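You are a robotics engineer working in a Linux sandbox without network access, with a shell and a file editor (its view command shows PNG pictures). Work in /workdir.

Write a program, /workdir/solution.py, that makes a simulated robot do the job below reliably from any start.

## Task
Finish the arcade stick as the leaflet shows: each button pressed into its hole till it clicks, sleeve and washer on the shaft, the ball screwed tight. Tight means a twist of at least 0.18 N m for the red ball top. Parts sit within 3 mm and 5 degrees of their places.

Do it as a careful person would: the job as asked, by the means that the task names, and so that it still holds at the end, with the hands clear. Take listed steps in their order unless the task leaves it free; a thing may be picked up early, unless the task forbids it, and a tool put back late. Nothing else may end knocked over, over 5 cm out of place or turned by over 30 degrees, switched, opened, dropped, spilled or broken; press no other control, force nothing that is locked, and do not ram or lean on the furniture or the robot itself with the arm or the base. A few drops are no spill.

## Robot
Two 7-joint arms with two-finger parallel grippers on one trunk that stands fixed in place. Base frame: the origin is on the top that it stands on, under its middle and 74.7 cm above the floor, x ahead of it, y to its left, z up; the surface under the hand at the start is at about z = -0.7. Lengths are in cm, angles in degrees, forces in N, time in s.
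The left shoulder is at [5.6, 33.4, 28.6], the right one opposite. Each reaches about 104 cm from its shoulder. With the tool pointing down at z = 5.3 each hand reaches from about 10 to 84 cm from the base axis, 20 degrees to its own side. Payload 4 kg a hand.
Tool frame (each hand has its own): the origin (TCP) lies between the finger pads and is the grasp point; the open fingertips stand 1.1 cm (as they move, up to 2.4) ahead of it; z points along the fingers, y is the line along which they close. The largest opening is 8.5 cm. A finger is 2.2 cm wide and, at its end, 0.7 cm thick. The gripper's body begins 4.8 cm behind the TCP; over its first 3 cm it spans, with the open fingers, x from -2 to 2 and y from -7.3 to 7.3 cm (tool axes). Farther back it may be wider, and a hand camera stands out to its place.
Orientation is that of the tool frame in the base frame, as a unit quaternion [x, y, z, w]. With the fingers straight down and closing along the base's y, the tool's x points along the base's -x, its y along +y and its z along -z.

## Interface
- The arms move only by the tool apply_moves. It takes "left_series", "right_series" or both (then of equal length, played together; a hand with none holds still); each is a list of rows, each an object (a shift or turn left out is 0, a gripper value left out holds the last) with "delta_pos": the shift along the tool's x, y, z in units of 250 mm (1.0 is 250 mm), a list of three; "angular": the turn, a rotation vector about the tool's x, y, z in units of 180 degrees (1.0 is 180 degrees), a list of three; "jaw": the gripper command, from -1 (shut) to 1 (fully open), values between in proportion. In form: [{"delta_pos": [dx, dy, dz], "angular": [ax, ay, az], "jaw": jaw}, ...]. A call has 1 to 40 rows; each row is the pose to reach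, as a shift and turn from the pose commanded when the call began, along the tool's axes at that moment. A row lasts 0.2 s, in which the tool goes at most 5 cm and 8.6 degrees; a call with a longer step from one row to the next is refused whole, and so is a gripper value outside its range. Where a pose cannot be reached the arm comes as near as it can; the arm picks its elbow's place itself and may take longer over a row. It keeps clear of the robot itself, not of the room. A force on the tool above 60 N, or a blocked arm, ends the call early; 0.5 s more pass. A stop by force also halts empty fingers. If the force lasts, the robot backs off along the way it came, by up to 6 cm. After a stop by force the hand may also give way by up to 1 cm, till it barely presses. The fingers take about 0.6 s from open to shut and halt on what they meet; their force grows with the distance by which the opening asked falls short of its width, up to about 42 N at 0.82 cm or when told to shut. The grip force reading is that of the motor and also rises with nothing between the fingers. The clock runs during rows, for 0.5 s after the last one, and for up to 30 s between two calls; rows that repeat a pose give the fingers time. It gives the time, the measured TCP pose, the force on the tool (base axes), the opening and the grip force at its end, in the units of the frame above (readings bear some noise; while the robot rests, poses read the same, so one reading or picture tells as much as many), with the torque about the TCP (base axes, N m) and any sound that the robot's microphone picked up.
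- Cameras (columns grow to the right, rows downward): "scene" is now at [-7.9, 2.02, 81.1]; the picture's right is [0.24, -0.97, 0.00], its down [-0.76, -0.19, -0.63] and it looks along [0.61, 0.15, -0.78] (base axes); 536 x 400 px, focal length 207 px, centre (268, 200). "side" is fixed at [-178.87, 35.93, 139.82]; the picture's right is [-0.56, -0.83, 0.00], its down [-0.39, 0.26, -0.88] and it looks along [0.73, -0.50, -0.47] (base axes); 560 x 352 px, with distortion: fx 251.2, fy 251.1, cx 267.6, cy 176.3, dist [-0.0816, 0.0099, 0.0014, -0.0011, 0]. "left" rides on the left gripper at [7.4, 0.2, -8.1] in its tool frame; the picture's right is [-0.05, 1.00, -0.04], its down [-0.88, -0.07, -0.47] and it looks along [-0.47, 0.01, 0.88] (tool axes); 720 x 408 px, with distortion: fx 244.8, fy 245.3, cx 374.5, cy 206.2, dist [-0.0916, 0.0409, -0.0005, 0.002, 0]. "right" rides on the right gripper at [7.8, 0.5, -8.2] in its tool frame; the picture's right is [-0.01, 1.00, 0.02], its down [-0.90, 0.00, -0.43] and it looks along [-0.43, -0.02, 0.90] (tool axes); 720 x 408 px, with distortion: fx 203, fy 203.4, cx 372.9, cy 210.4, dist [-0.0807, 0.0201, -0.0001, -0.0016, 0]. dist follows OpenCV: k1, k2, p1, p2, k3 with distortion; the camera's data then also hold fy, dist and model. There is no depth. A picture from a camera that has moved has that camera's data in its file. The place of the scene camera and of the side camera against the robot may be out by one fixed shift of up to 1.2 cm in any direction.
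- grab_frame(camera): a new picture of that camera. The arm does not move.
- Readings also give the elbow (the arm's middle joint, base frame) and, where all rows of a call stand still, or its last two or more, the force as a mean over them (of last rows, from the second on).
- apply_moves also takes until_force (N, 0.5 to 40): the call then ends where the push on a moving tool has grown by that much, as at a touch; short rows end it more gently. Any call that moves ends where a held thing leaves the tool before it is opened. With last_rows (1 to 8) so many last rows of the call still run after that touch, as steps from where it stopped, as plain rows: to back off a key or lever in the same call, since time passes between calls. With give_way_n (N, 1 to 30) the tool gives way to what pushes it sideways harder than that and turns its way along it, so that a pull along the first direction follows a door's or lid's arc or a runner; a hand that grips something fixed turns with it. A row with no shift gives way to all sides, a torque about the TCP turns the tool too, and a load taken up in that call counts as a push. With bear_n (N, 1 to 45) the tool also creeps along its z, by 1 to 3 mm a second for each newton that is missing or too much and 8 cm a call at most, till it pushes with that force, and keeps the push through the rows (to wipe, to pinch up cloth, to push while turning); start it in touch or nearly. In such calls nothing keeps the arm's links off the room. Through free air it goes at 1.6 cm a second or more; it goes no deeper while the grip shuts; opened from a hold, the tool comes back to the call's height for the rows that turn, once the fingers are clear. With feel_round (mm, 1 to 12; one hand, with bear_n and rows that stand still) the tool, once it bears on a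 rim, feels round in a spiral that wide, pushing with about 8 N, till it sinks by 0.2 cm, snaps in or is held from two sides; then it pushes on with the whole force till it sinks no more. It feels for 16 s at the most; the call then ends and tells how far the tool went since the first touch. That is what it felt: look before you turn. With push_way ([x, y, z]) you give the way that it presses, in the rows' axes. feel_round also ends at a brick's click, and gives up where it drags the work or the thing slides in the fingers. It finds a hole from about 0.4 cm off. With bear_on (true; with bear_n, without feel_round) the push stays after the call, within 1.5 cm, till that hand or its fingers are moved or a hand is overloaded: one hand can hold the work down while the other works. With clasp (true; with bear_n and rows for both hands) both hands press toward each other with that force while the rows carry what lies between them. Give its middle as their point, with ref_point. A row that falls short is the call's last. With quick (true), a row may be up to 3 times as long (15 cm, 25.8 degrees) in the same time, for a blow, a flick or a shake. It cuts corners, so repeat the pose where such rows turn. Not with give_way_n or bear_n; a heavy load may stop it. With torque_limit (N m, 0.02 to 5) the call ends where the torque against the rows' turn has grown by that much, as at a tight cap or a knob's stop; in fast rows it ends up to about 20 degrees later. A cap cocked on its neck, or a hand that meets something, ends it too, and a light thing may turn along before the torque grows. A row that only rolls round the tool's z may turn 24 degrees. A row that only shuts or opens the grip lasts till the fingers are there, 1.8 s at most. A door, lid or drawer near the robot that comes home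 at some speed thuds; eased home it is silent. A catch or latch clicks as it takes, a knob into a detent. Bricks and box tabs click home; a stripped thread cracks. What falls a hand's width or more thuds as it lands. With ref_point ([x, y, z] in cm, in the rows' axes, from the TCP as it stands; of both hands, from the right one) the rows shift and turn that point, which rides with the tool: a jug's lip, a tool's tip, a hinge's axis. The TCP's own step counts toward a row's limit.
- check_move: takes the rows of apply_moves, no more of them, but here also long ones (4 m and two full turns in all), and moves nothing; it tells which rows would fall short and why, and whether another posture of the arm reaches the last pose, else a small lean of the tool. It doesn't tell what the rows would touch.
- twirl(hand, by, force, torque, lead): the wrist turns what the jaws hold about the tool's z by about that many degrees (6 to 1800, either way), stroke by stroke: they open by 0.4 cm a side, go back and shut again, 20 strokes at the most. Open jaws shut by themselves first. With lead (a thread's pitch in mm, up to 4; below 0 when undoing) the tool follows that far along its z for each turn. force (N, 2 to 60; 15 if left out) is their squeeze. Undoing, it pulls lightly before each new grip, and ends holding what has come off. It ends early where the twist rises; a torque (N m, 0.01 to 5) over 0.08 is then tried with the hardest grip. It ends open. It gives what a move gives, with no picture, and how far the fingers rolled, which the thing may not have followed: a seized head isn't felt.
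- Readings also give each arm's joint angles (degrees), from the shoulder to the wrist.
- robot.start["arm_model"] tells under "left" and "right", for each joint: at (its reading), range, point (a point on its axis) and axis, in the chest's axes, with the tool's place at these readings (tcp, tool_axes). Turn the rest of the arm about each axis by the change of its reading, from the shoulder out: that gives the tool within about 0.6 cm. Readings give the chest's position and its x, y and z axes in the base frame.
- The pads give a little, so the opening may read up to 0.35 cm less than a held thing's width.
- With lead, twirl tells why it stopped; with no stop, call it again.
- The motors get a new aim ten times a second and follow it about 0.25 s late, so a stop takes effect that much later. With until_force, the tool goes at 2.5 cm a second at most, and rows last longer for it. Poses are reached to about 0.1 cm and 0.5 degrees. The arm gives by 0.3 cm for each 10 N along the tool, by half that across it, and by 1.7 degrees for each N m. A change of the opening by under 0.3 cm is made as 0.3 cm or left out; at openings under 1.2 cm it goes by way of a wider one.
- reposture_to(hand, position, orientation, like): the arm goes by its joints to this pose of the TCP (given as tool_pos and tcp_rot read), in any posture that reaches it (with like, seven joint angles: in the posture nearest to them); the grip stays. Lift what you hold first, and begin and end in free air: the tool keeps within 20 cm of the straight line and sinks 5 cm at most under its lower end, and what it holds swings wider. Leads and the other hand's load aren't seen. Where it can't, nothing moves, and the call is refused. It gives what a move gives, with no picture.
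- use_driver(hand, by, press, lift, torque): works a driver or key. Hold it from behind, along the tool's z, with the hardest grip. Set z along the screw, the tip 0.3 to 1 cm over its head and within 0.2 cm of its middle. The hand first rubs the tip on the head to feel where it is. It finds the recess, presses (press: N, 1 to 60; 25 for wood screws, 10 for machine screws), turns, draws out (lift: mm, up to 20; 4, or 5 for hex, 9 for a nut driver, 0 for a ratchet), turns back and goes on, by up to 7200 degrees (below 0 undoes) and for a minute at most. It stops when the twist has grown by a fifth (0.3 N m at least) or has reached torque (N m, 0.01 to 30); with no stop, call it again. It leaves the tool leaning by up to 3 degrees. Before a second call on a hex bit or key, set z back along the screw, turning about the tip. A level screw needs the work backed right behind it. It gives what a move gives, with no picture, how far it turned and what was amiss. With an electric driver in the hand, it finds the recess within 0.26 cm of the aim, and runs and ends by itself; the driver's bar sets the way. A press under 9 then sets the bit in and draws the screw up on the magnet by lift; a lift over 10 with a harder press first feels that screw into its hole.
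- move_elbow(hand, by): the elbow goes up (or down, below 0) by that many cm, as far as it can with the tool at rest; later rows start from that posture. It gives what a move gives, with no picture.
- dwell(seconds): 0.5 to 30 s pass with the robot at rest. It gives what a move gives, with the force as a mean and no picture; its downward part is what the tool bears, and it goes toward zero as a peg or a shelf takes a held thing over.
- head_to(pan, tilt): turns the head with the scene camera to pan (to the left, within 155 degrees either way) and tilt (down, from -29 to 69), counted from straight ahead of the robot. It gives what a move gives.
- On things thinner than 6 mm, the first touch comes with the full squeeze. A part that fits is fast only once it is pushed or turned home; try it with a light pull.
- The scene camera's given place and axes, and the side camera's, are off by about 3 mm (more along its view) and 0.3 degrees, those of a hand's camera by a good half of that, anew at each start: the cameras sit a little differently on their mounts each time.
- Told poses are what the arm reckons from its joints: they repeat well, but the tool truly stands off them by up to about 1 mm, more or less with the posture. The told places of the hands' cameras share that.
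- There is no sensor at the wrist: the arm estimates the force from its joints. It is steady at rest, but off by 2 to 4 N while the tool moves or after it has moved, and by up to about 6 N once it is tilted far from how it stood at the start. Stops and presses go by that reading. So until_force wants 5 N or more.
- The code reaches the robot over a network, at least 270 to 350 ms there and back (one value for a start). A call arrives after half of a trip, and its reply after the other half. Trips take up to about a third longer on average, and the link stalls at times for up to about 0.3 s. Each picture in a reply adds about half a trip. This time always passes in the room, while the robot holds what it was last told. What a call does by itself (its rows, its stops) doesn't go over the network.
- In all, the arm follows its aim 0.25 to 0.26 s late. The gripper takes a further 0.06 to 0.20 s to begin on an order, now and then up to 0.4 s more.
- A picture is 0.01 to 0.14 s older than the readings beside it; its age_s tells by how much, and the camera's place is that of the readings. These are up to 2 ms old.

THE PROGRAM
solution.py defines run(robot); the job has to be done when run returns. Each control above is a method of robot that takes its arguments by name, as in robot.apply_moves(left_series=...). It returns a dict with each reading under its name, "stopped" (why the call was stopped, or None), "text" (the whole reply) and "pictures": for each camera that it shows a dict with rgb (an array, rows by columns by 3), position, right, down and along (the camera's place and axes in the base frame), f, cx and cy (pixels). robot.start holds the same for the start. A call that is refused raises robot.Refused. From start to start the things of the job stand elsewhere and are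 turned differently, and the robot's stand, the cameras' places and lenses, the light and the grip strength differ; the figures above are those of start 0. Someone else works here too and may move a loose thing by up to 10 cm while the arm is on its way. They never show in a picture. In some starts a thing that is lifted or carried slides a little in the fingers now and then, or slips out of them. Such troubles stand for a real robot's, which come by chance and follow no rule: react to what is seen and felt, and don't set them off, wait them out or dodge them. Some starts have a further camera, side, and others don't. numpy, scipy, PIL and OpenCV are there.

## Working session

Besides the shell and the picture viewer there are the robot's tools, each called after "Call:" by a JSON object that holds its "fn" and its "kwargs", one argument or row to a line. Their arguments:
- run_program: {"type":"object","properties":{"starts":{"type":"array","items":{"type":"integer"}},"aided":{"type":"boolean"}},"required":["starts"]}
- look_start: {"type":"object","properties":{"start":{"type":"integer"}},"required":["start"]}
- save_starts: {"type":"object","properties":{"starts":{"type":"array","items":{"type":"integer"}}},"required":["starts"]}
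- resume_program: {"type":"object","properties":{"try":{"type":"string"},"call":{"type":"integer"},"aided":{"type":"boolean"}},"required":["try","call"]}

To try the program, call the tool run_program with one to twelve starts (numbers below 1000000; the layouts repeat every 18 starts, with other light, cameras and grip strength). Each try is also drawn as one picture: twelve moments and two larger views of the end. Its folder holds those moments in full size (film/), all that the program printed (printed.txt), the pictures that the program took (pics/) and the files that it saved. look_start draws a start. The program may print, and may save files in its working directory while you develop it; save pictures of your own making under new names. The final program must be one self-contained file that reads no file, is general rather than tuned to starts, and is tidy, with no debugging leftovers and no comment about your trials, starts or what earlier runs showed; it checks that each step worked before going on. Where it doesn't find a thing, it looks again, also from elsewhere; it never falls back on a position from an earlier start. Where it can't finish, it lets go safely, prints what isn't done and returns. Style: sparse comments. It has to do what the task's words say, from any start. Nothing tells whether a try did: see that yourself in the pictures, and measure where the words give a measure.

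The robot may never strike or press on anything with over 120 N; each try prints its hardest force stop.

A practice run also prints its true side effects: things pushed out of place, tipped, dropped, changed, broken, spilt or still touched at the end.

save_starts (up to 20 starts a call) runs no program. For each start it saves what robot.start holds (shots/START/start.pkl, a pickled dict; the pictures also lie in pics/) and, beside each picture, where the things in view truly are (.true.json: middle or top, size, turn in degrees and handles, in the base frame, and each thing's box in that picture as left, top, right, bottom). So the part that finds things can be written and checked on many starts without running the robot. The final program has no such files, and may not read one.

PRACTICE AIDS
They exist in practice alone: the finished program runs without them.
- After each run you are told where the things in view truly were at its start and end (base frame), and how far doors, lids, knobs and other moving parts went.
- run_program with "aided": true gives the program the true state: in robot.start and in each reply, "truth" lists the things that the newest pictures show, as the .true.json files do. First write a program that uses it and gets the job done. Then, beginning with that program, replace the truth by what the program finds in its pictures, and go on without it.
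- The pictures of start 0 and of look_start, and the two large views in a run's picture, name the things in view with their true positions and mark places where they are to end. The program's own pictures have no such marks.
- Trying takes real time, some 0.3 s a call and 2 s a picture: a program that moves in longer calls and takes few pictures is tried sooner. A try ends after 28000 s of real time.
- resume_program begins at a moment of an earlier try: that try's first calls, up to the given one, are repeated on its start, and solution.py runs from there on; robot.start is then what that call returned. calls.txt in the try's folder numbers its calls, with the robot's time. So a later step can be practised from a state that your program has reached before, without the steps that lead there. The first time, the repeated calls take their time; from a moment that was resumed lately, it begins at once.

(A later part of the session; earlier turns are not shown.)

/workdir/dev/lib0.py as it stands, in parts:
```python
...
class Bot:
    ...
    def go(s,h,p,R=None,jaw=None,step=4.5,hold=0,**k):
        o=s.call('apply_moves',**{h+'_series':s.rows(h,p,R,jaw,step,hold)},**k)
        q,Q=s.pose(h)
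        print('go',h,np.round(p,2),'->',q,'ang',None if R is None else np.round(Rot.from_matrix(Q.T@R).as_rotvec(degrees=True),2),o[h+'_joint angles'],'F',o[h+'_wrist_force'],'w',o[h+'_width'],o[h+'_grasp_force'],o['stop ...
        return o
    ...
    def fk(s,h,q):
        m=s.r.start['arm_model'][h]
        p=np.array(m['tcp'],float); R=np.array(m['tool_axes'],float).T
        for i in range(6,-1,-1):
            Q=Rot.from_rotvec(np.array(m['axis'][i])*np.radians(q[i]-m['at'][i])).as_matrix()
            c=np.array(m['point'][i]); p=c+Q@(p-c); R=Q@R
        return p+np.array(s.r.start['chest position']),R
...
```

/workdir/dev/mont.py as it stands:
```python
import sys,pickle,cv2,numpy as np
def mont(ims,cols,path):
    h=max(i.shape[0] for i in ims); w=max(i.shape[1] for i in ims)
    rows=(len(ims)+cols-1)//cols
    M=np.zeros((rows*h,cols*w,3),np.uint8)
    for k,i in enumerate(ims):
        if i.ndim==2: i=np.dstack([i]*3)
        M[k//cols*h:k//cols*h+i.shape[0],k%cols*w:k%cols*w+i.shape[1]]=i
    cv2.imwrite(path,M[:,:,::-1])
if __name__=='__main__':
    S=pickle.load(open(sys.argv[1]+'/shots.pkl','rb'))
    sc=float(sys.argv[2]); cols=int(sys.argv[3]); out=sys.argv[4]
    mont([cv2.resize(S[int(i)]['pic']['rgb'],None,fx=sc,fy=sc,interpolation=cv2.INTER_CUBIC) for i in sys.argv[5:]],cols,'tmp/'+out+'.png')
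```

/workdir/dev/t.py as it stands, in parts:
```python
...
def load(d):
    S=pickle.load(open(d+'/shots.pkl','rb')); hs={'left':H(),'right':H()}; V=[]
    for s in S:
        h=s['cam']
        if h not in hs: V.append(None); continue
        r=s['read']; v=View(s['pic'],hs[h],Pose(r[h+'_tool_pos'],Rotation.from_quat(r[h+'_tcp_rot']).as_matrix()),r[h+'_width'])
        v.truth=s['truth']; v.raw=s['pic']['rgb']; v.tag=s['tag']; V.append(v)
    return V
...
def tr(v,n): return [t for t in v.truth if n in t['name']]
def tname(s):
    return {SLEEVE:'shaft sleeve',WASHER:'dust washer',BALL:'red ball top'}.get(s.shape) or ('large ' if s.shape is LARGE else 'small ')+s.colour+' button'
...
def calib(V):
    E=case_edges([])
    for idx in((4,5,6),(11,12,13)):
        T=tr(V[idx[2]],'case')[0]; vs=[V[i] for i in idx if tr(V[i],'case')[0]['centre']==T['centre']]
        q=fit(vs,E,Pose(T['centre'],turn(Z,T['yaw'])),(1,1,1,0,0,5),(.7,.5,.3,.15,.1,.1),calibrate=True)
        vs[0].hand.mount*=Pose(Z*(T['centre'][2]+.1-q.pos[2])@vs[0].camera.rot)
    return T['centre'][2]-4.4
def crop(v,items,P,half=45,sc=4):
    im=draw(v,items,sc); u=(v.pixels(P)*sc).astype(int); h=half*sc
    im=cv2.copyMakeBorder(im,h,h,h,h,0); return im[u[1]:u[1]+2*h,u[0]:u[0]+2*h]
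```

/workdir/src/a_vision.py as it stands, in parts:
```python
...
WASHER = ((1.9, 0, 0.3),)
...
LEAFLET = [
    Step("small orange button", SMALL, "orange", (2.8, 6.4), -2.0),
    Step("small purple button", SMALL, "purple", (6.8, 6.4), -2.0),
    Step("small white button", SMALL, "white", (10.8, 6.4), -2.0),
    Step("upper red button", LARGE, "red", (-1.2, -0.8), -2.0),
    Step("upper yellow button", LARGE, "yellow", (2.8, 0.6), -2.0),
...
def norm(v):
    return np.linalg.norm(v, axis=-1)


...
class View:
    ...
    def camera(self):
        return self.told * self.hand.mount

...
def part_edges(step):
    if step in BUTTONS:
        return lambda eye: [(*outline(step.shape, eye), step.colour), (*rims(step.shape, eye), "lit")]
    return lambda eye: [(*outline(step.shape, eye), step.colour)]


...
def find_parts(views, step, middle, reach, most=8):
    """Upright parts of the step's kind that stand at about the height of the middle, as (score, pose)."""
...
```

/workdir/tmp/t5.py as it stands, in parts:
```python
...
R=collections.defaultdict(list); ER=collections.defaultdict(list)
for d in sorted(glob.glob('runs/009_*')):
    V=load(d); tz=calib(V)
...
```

View /workdir/tmp/a.png

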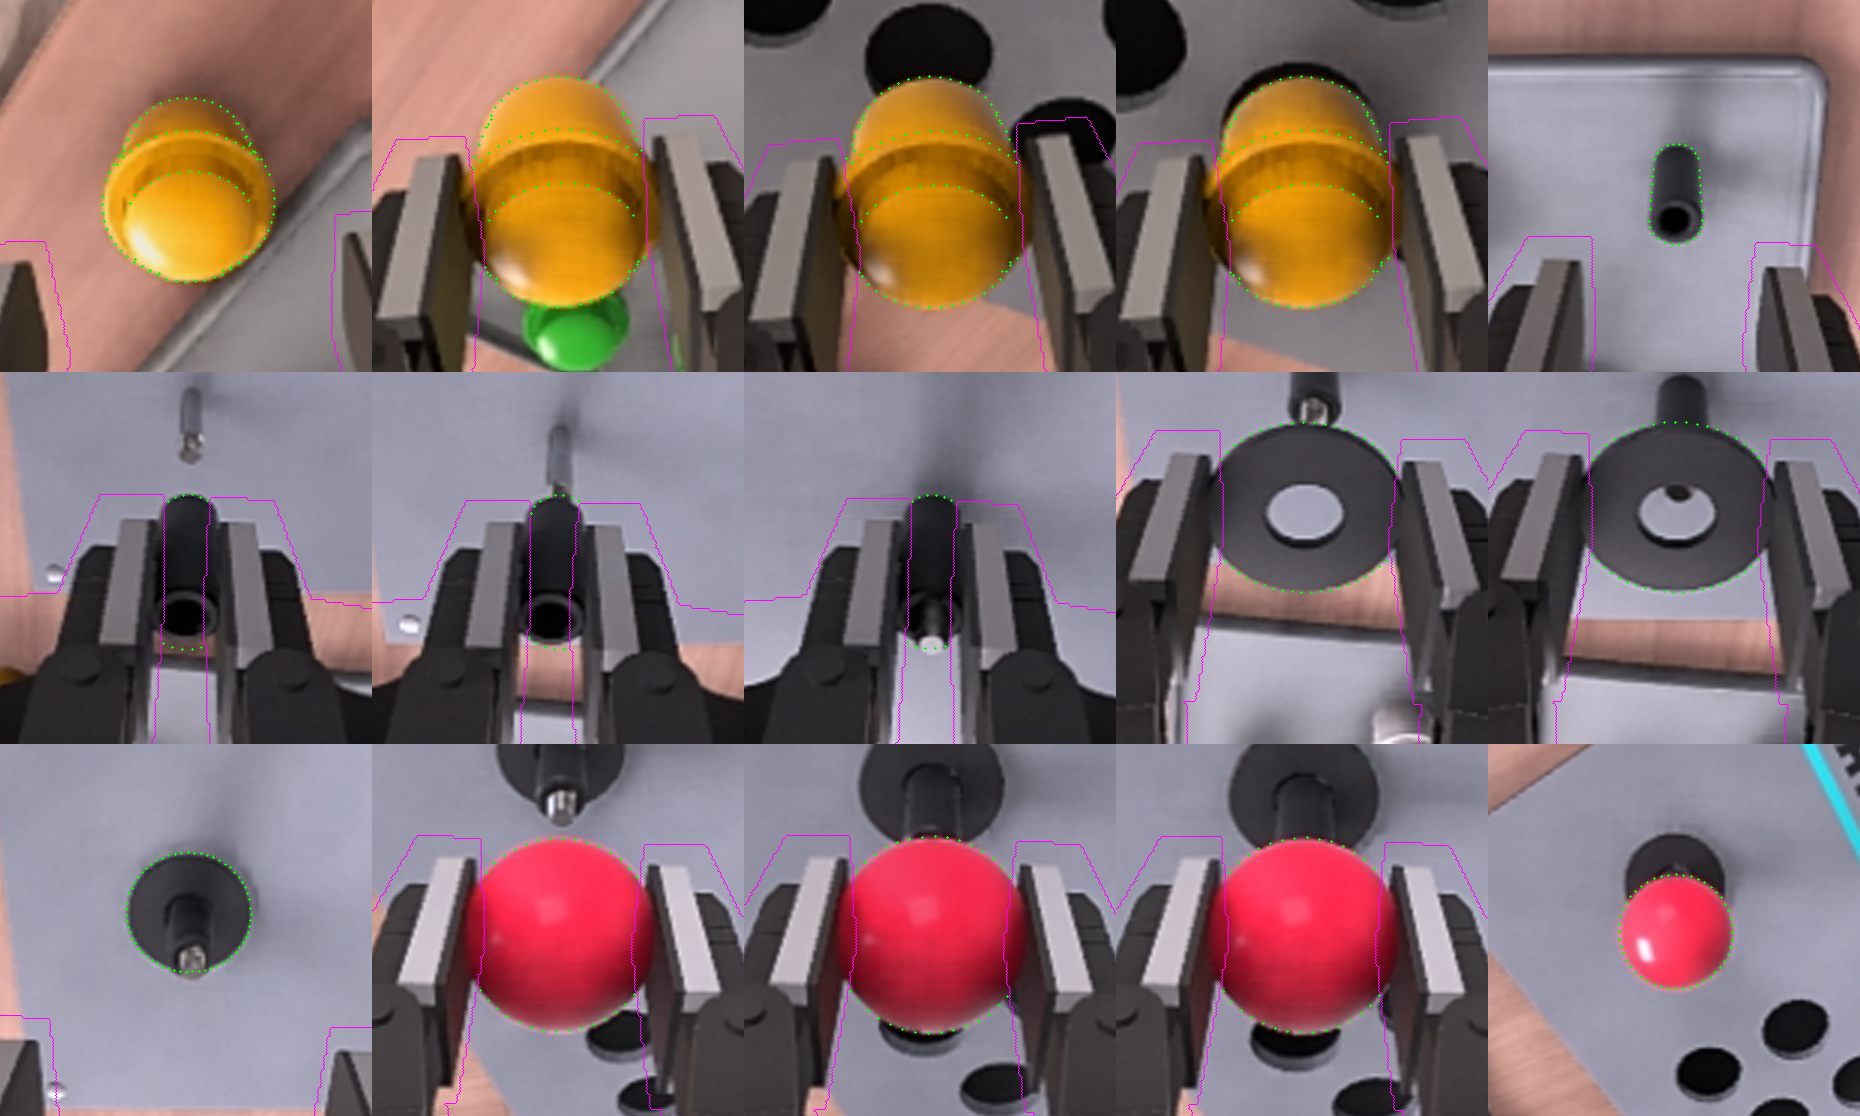

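```bash
cd /workdir; cat > tmp/t7.py <<'E'
import sys; sys.path.insert(0,'dev')
from t import *
F=[]
for d in sorted(glob.glob('runs/009_*')):
    V=load(d); tz=calib(V)
    S=pickle.load(open(d+'/shots.pkl','rb'))
    if d[-2:] in('10','11','20'): print([[round(x) for x in np.array(s['read'][s['cam']+'_joint angles'])[[1,2,3,6]]] for s in S[1:]])
    for idx in ((9,10),(14,15)):
        vs=[V[i] for i in idx]
        for s in LEAFLET[11:13]:
            f=find_parts(vs,s,np.array([*vs[-1].camera.pos[:2],tz+.5+(.8 if s.shape is WASHER else 0)]),30)
            T=[np.array(t['centre'])-Z*t['size'][2]/2 for v in V[1:] for t in tr(v,tname(s))]
            for sc,p in f[:3]:
                ok=any(norm(p.pos-t)<1 for t in T)
                im=np.vstack([crop(v,[(part_edges(s),p)],p.pos+s.shape[0][2]/2*Z,30,3) for v in vs]); cv2.putText(im,'%.2f'%sc,(5,20),0,.7,(255,255,0),2)
                F.append((ok,sc,im))
mont([f[2] for f in sorted([f for f in F if not f[0]],key=lambda f:-f[1])[:20]]+[f[2] for f in sorted([f for f in F if f[0]],key=lambda f:f[1])[:10]],10,'tmp/a.png')
print(pickle.load(open('shots/0/start.pkl','rb'))['arm_model']['left'])
E
python3 tmp/t7.py
```

```text
[[14, -2, 92, -27], [17, 5, 100, -70], [14, -14, 119, 5], [52, -28, 54, 82], [53, -8, 60, 0], [49, 13, 56, -81], [22, -6, 129, -22], [20, -6, 133, -31], [39, -11, 52, 28], [50, 9, 54, -49], [43, 13, 69, -84], [46, -10, 73, -5], [46, -32, 68, 75], [61, -4, 44, -9], [55, -6, 59, 0], [68, -5, 30, -4]]
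[[14, -1, 92, -27], [17, 6, 100, -70], [14, -14, 119, 5], [35, -31, 87, 71], [36, -6, 92, -6], [32, 17, 88, -84], [13, -33, 145, -51], [31, -63, 136, -34], [39, -10, 52, 28], [50, 9, 55, -49], [31, 12, 89, -96], [36, -11, 92, -19], [36, -36, 88, 59], [45, -4, 78, -20], [43, -4, 82, -12], [55, -4, 57, -14]]
[[14, -1, 92, -27], [16, 6, 100, -70], [15, -13, 119, 5], [60, -27, 35, 82], [60, -11, 43, -5], [57, 5, 37, -89], [33, -12, 106, -24], [29, -12, 114, -41], [39, -11, 52, 28], [50, 9, 54, -49], [40, 12, 74, -77], [44, -10, 78, 1], [44, -33, 73, 79], [47, -2, 74, 0], [48, -3, 71, 7], [60, -2, 48, 3]]
{'at': [-45.43, 20.61, -80.81, 96.67, 20.52, 80.48, 141.72], 'range': [[-175.0, 175.0], [-126.0, 126.0], [-175.0, 175.0], [2.0, 145.0], [-175.0, 175.0], [-117.0, 117.0], [-175.0, 175.0]], 'point': [[6.0, 33.0, -12.83], [5.62, 33.38, 0.0], [10.36, 39.1, 19.7], [15.21, 43.88, 39.61], [31.01, 30.65, 36.4], [39.19, 24.16, 34.66], [39.17, 24.11, 17.91]], 'axis': [[0.0, 0.0, -1.0], [-0.7124, 0.7018, 0.0], [0.247, 0.2507, 0.936], [0.5347, 0.7703, -0.3475], [0.774, -0.6115, -0.1645], [0.6197, 0.7849, -0.0019], [-0.0005, -0.002, -1.0]], 'slides': [False, False, False, False, False, False, False], 'tcp': [39.17, 24.08, 3.71], 'tool_axes': [[-1.0, 0.0002, 0.0005], [0.0002, 1.0, -0.002], [-0.0005, -0.002, -1.0]]}
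```

View /workdir/tmp/a.png

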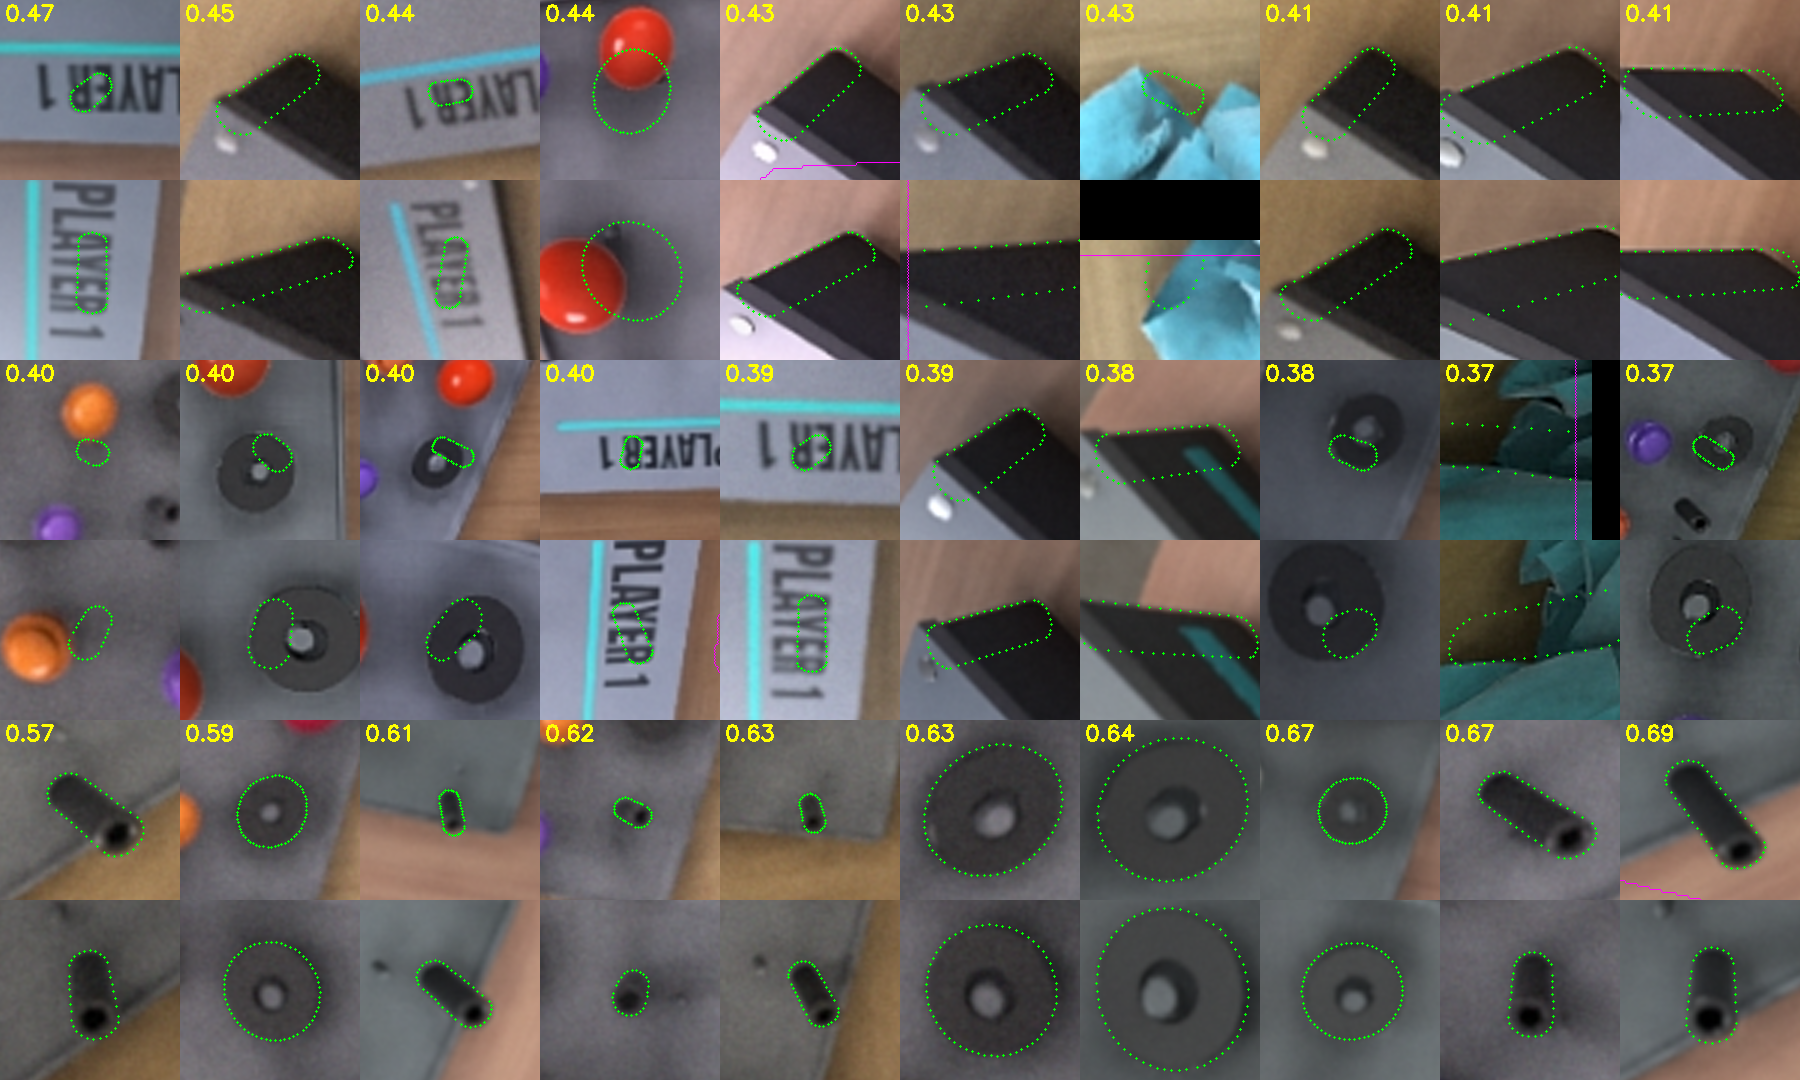

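```bash
cd /workdir; df -h . | tail -1; du -sh runs; ls runs/009_start5/pics | head -14; head -c 600 runs/009_start5/calls.txt; python3 - <<'E'
import pickle
S=pickle.load(open('/workdir/runs/006_start4/shots.pkl','rb'))
for i in (23,24,27): print(S[i]['read']['text'][-420:]); print('--')
print({k:v for k,v in S[24]['read'].items() if k!='text' and not k.startswith('left')})
print({k:v for k,v in S[24]['pic'].items() if k!='rgb'})
E
grep -n "heard\|snap" -B3 -A2 runs/005_start4/printed.txt | cut -c1-260 | head -20; cut -c1-300 runs/008_start4/printed.txt | head -20
```

```text
/dev/vda        252G  1.9G   80G   3% /
445M	runs
000_left.json
000_left.png
000_right.json
000_right.png
000_scene.json
000_scene.png
000_side.json
000_side.png
001_scene.json
001_scene.png
013_left.json
013_left.png
015_left.json
015_left.png
1 0.2 s grab_frame
2 1.4 s apply_moves
3 4.7 s apply_moves
4 8.0 s apply_moves
5 9.2 s apply_moves
6 12.4 s apply_moves
7 15.7 s apply_moves
8 18.8 s reposture_to
9 22.4 s reposture_to
10 22.9 s grab_frame
11 25.1 s apply_moves
12 25.4 s grab_frame
13 28.8 s apply_moves
14 29.2 s grab_frame
15 32.4 s apply_moves
16 32.8 s grab_frame
17 36.1 s apply_moves
18 36.4 s grab_frame
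19 39.8 s apply_moves
20 40.1 s grab_frame
21 43.1 s apply_moves
22 43.5 s grab_frame
23 45.1 s apply_moves
24 45.4 s grab_frame
25 48.8 s apply_moves
26 51.6 s apply_moves
27 52.2 s grab_frame
28 56.3 s apply_moves
29 56., 5.8]
right_mean force: [-0.24, -1.18, 4.97]
right_torque: [-0.06, 0.28, 0.03]
right_width: 3.43
right_grasp_force: 43.7
right_joint angles: [29.7, 52.5, -7.3, 61.1, 6.4, 67.0, -1.9]
right_elbow: [35.22, -16.99, 54.3]
right joints allow a turn about the tool's z of: [200.0, -200.0]
chest position: [0.01, -0.01, 28.58]
chest axes: [[1.0, 0.0, 0.0001], [0.0, 1.0, 0.0], [-0.0001, 0.0, 1.0]]
head pan, tilt: [-0.2, 60.8]
--
-0.002]
right_wrist_force: [1.8, -1.2, -0.8]
right_mean force: [1.86, -1.26, -0.81]
right_torque: [0.06, 0.22, 0.06]
right_width: 5.03
right_grasp_force: 0.1
right_joint angles: [47.2, 54.5, 33.3, 62.6, -28.7, 70.5, -160.9]
right_elbow: [29.9, -8.11, 52.71]
chest position: [0.01, -0.01, 28.58]
chest axes: [[1.0, 0.0, 0.0], [0.0, 1.0, 0.0], [0.0, 0.0, 1.0]]
head pan, tilt: [-0.2, 60.8]
fingers rolled: 360.0
strokes: 3
--
 0.002]
right_wrist_force: [0.7, 1.1, 0.4]
right_mean force: [0.48, 0.86, -0.32]
right_torque: [-0.17, 0.02, -0.03]
right_width: 5.03
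right_grasp_force: 0.0
right_joint angles: [47.9, 54.8, 33.7, 62.8, -28.3, 69.9, -162.3]
right_elbow: [29.71, -7.81, 52.52]
chest position: [0.01, -0.01, 28.58]
chest axes: [[1.0, 0.0, 0.0], [0.0, 1.0, 0.0], [0.0, 0.0, 1.0]]
head pan, tilt: [-0.2, 60.8]
fingers rolled: 720.0
strokes: 5
--
{'stopped': None, 'time': 111.2, 'right_tool_pos': [57.94, 0.7, 10.9], 'right_tcp_rot': [-0.301, 0.954, 0.003, -0.002], 'right_wrist_force': [1.8, -1.2, -0.8], 'right_mean force': [1.86, -1.26, -0.81], 'right_torque': [0.06, 0.22, 0.06], 'right_width': 5.03, 'right_grasp_force': 0.1, 'right_joint angles': [47.2, 54.5, 33.3, 62.6, -28.7, 70.5, -160.9], 'right_elbow': [29.9, -8.11, 52.71], 'chest position': [0.01, -0.01, 28.58], 'chest axes': [[1.0, 0.0, 0.0], [0.0, 1.0, 0.0], [0.0, 0.0, 1.0]], 'head pan, tilt': [-0.2, 60.8], 'fingers rolled': 360.0, 'strokes': 3}
{'position': array([51.79, -3.76, 19.43]), 'right': array([-0.6146,  0.7883,  0.03  ]), 'down': array([0.698 , 0.5256, 0.4864]), 'along': array([ 0.3676,  0.3199, -0.8733]), 'f': 226.2, 'cx': 344.8, 'cy': 198.9, 'fy': 226.0, 'dist': array([-0.1253,  0.0217, -0.0011,  0.0006,  0.    ]), 'model': 'radial', 'age_s': 0.025}
110-[47.71, -11.66, 7.97] [-4.3, 3.8, 14.8]
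111-     {"left joints allow a turn about the tool's z of": [250.0, -150.0]}
112-[47.72, -11.63, 7.86] [-4.5, 3.9, 15.4]
113:     {"left joints allow a turn about the tool's z of": [250.0, -150.0], 'heard': 'snap'}
114-[47.73, -11.65, 7.86] [-4.6, 4.7, 17.1]
115-     {"left joints allow a turn about the tool's z of": [250.0, -160.0]}
go right [57.97  0.78 10.6 ] err [ 0.   -0.02  0.01] ang [-0.06 -0.03  0.17] F [0.8, 1.2, -0.2] T [-0.23, 0.2, 0.07] w 5.03 0.1 t 271.6 real 4.1 {} None
go right [57.97  0.78 10.6 ] err [ 0.02 -0.02  0.04] ang [-0.06 -0.03 -0.05] F [1.3, 1.0, 0.2] T [-0.1, 0.37, 0.0] w 3.39 43.7 t 273.0 real 1.9 {} None
go right [57.97  0.78 10.6 ] err [0.01 0.   0.05] ang [ 0.05 -0.16 -0.03] F [0.3, -1.3, -0.5] T [0.08, 0.11, 0.08] w 3.39 43.8 t 274.7 real 3.5 {} None
go right [57.97  0.78 10.6 ] err [0.02 0.   0.04] ang [0.   0.01 0.33] F [1.4, -0.1, 0.5] T [0.15, 0.13, 0.05] w 3.39 44.1 t 276.0 real 2.6 {} None
A -18 -18.3 [0.15, 0.13, 0.05] [(-123.0, [54.5, -7.9, 4.1]), (88.0, [58.0, 0.8, 9.2])] None
go right [57.97  0.78 10.6 ] err [ 0.02 -0.01  0.04] ang [0.   0.03 0.14] F [1.9, 1.2, 1.1] T [-0.14, 0.31, -0.02] w 3.39 44.0 t 277.0 real 2.3 {} None
A -15 -15.1 [-0.14, 0.31, -0.02] [(-123.0, [54.5, -7.9, 4.1]), (85.0, [58.0, 0.8, 9.2])] None
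go right [57.97  0.78 10.6 ] err [ 0.02 -0.01  0.04] ang [0.01 0.04 0.3 ] F [1.8, 0.9, 2.8] T [0.0, 0.29, -0.01] w 3.39 43.3 t 278.0 real 2.4 {} None
A -12 -12.3 [0.0, 0.29, -0.01] [(-123.0, [54.5, -7.9, 4.1]), (82.0, [58.0, 0.8, 9.2])] None
go right [57.97  0.78 10.6 ] err [ 0.02 -0.01  0.04] ang [0.01 0.06 0.24] F [3.7, 0.4, 1.4] T [0.15, 0.48, 0.05] w 3.39 44.3 t 279.1 real 2.2 {} None
A -9 -9.2 [0.15, 0.48, 0.05] [(-123.0, [54.5, -7.9, 4.1]), (79.0, [58.0, 0.8, 9.2])] None
go right [57.97  0.78 10.6 ] err [ 0.02 -0.01  0.04] ang [0.02 0.07 0.32] F [1.5, -0.3, -0.2] T [0.4, 0.19, -0.07] w 3.39 43.7 t 280.1 real 2.2 {} None
A -6 -6.3 [0.4, 0.19, -0.07] [(-123.0, [54.5, -7.9, 4.1]), (76.0, [58.0, 0.8, 9.2])] None
go right [57.97  0.78 10.6 ] err [ 0.02 -0.02  0.03] ang [-0.1   0.18  0.3 ] F [0.0, -0.7, 0.3] T [0.03, 0.2, -0.15] w 3.39 44.7 t 281.2 real 2.3 {} None
A -3 -3.3 [0.03, 0.2, -0.15] [(-123.0, [54.5, -7.9, 4.1]), (73.0, [58.0, 0.8, 9.2])] None
go right [57.97  0.78 10.6 ] err [ 0.02 -0.02  0.03] ang [-0.09  0.2   0.52] F [-0.2, -1.4, 0.5] T [0.2, 0.23, 0.06] w 3.39 43.8 t 282.2 real 2.1 {} None
A 0 -0.5 [0.2, 0.23, 0.06] [(-123.0, [54.5, -7.9, 4.1]), (70.0, [58.0, 0.8, 9.2])] None
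go right [57.97  0.78 10.6 ] err [ 0.03 -0.02  0.03] ang [-0.08  0.21  0.63] F [0.1, 0.0, 0.3] T [0.32, 0.05, 0.29] w 3.39 43.5 t 283.2 real 2.0 {} None
A 3 2.4 [0.32, 0.05, 0.29] [(-123.0, [54.5, -7.9, 4.1]), (67.0, [58.0, 0.8, 9.2])] None
go right [57.97  0.78 10.6 ] err [ 0.03 -0.03  0.02] ang [-0.07  0.23  0.3 ] F [0.4, -1.3, -0.6] T [0.41, 0.06, 0.45] w 3.39 43.8 t 284.3 real 2.0 {} None
```

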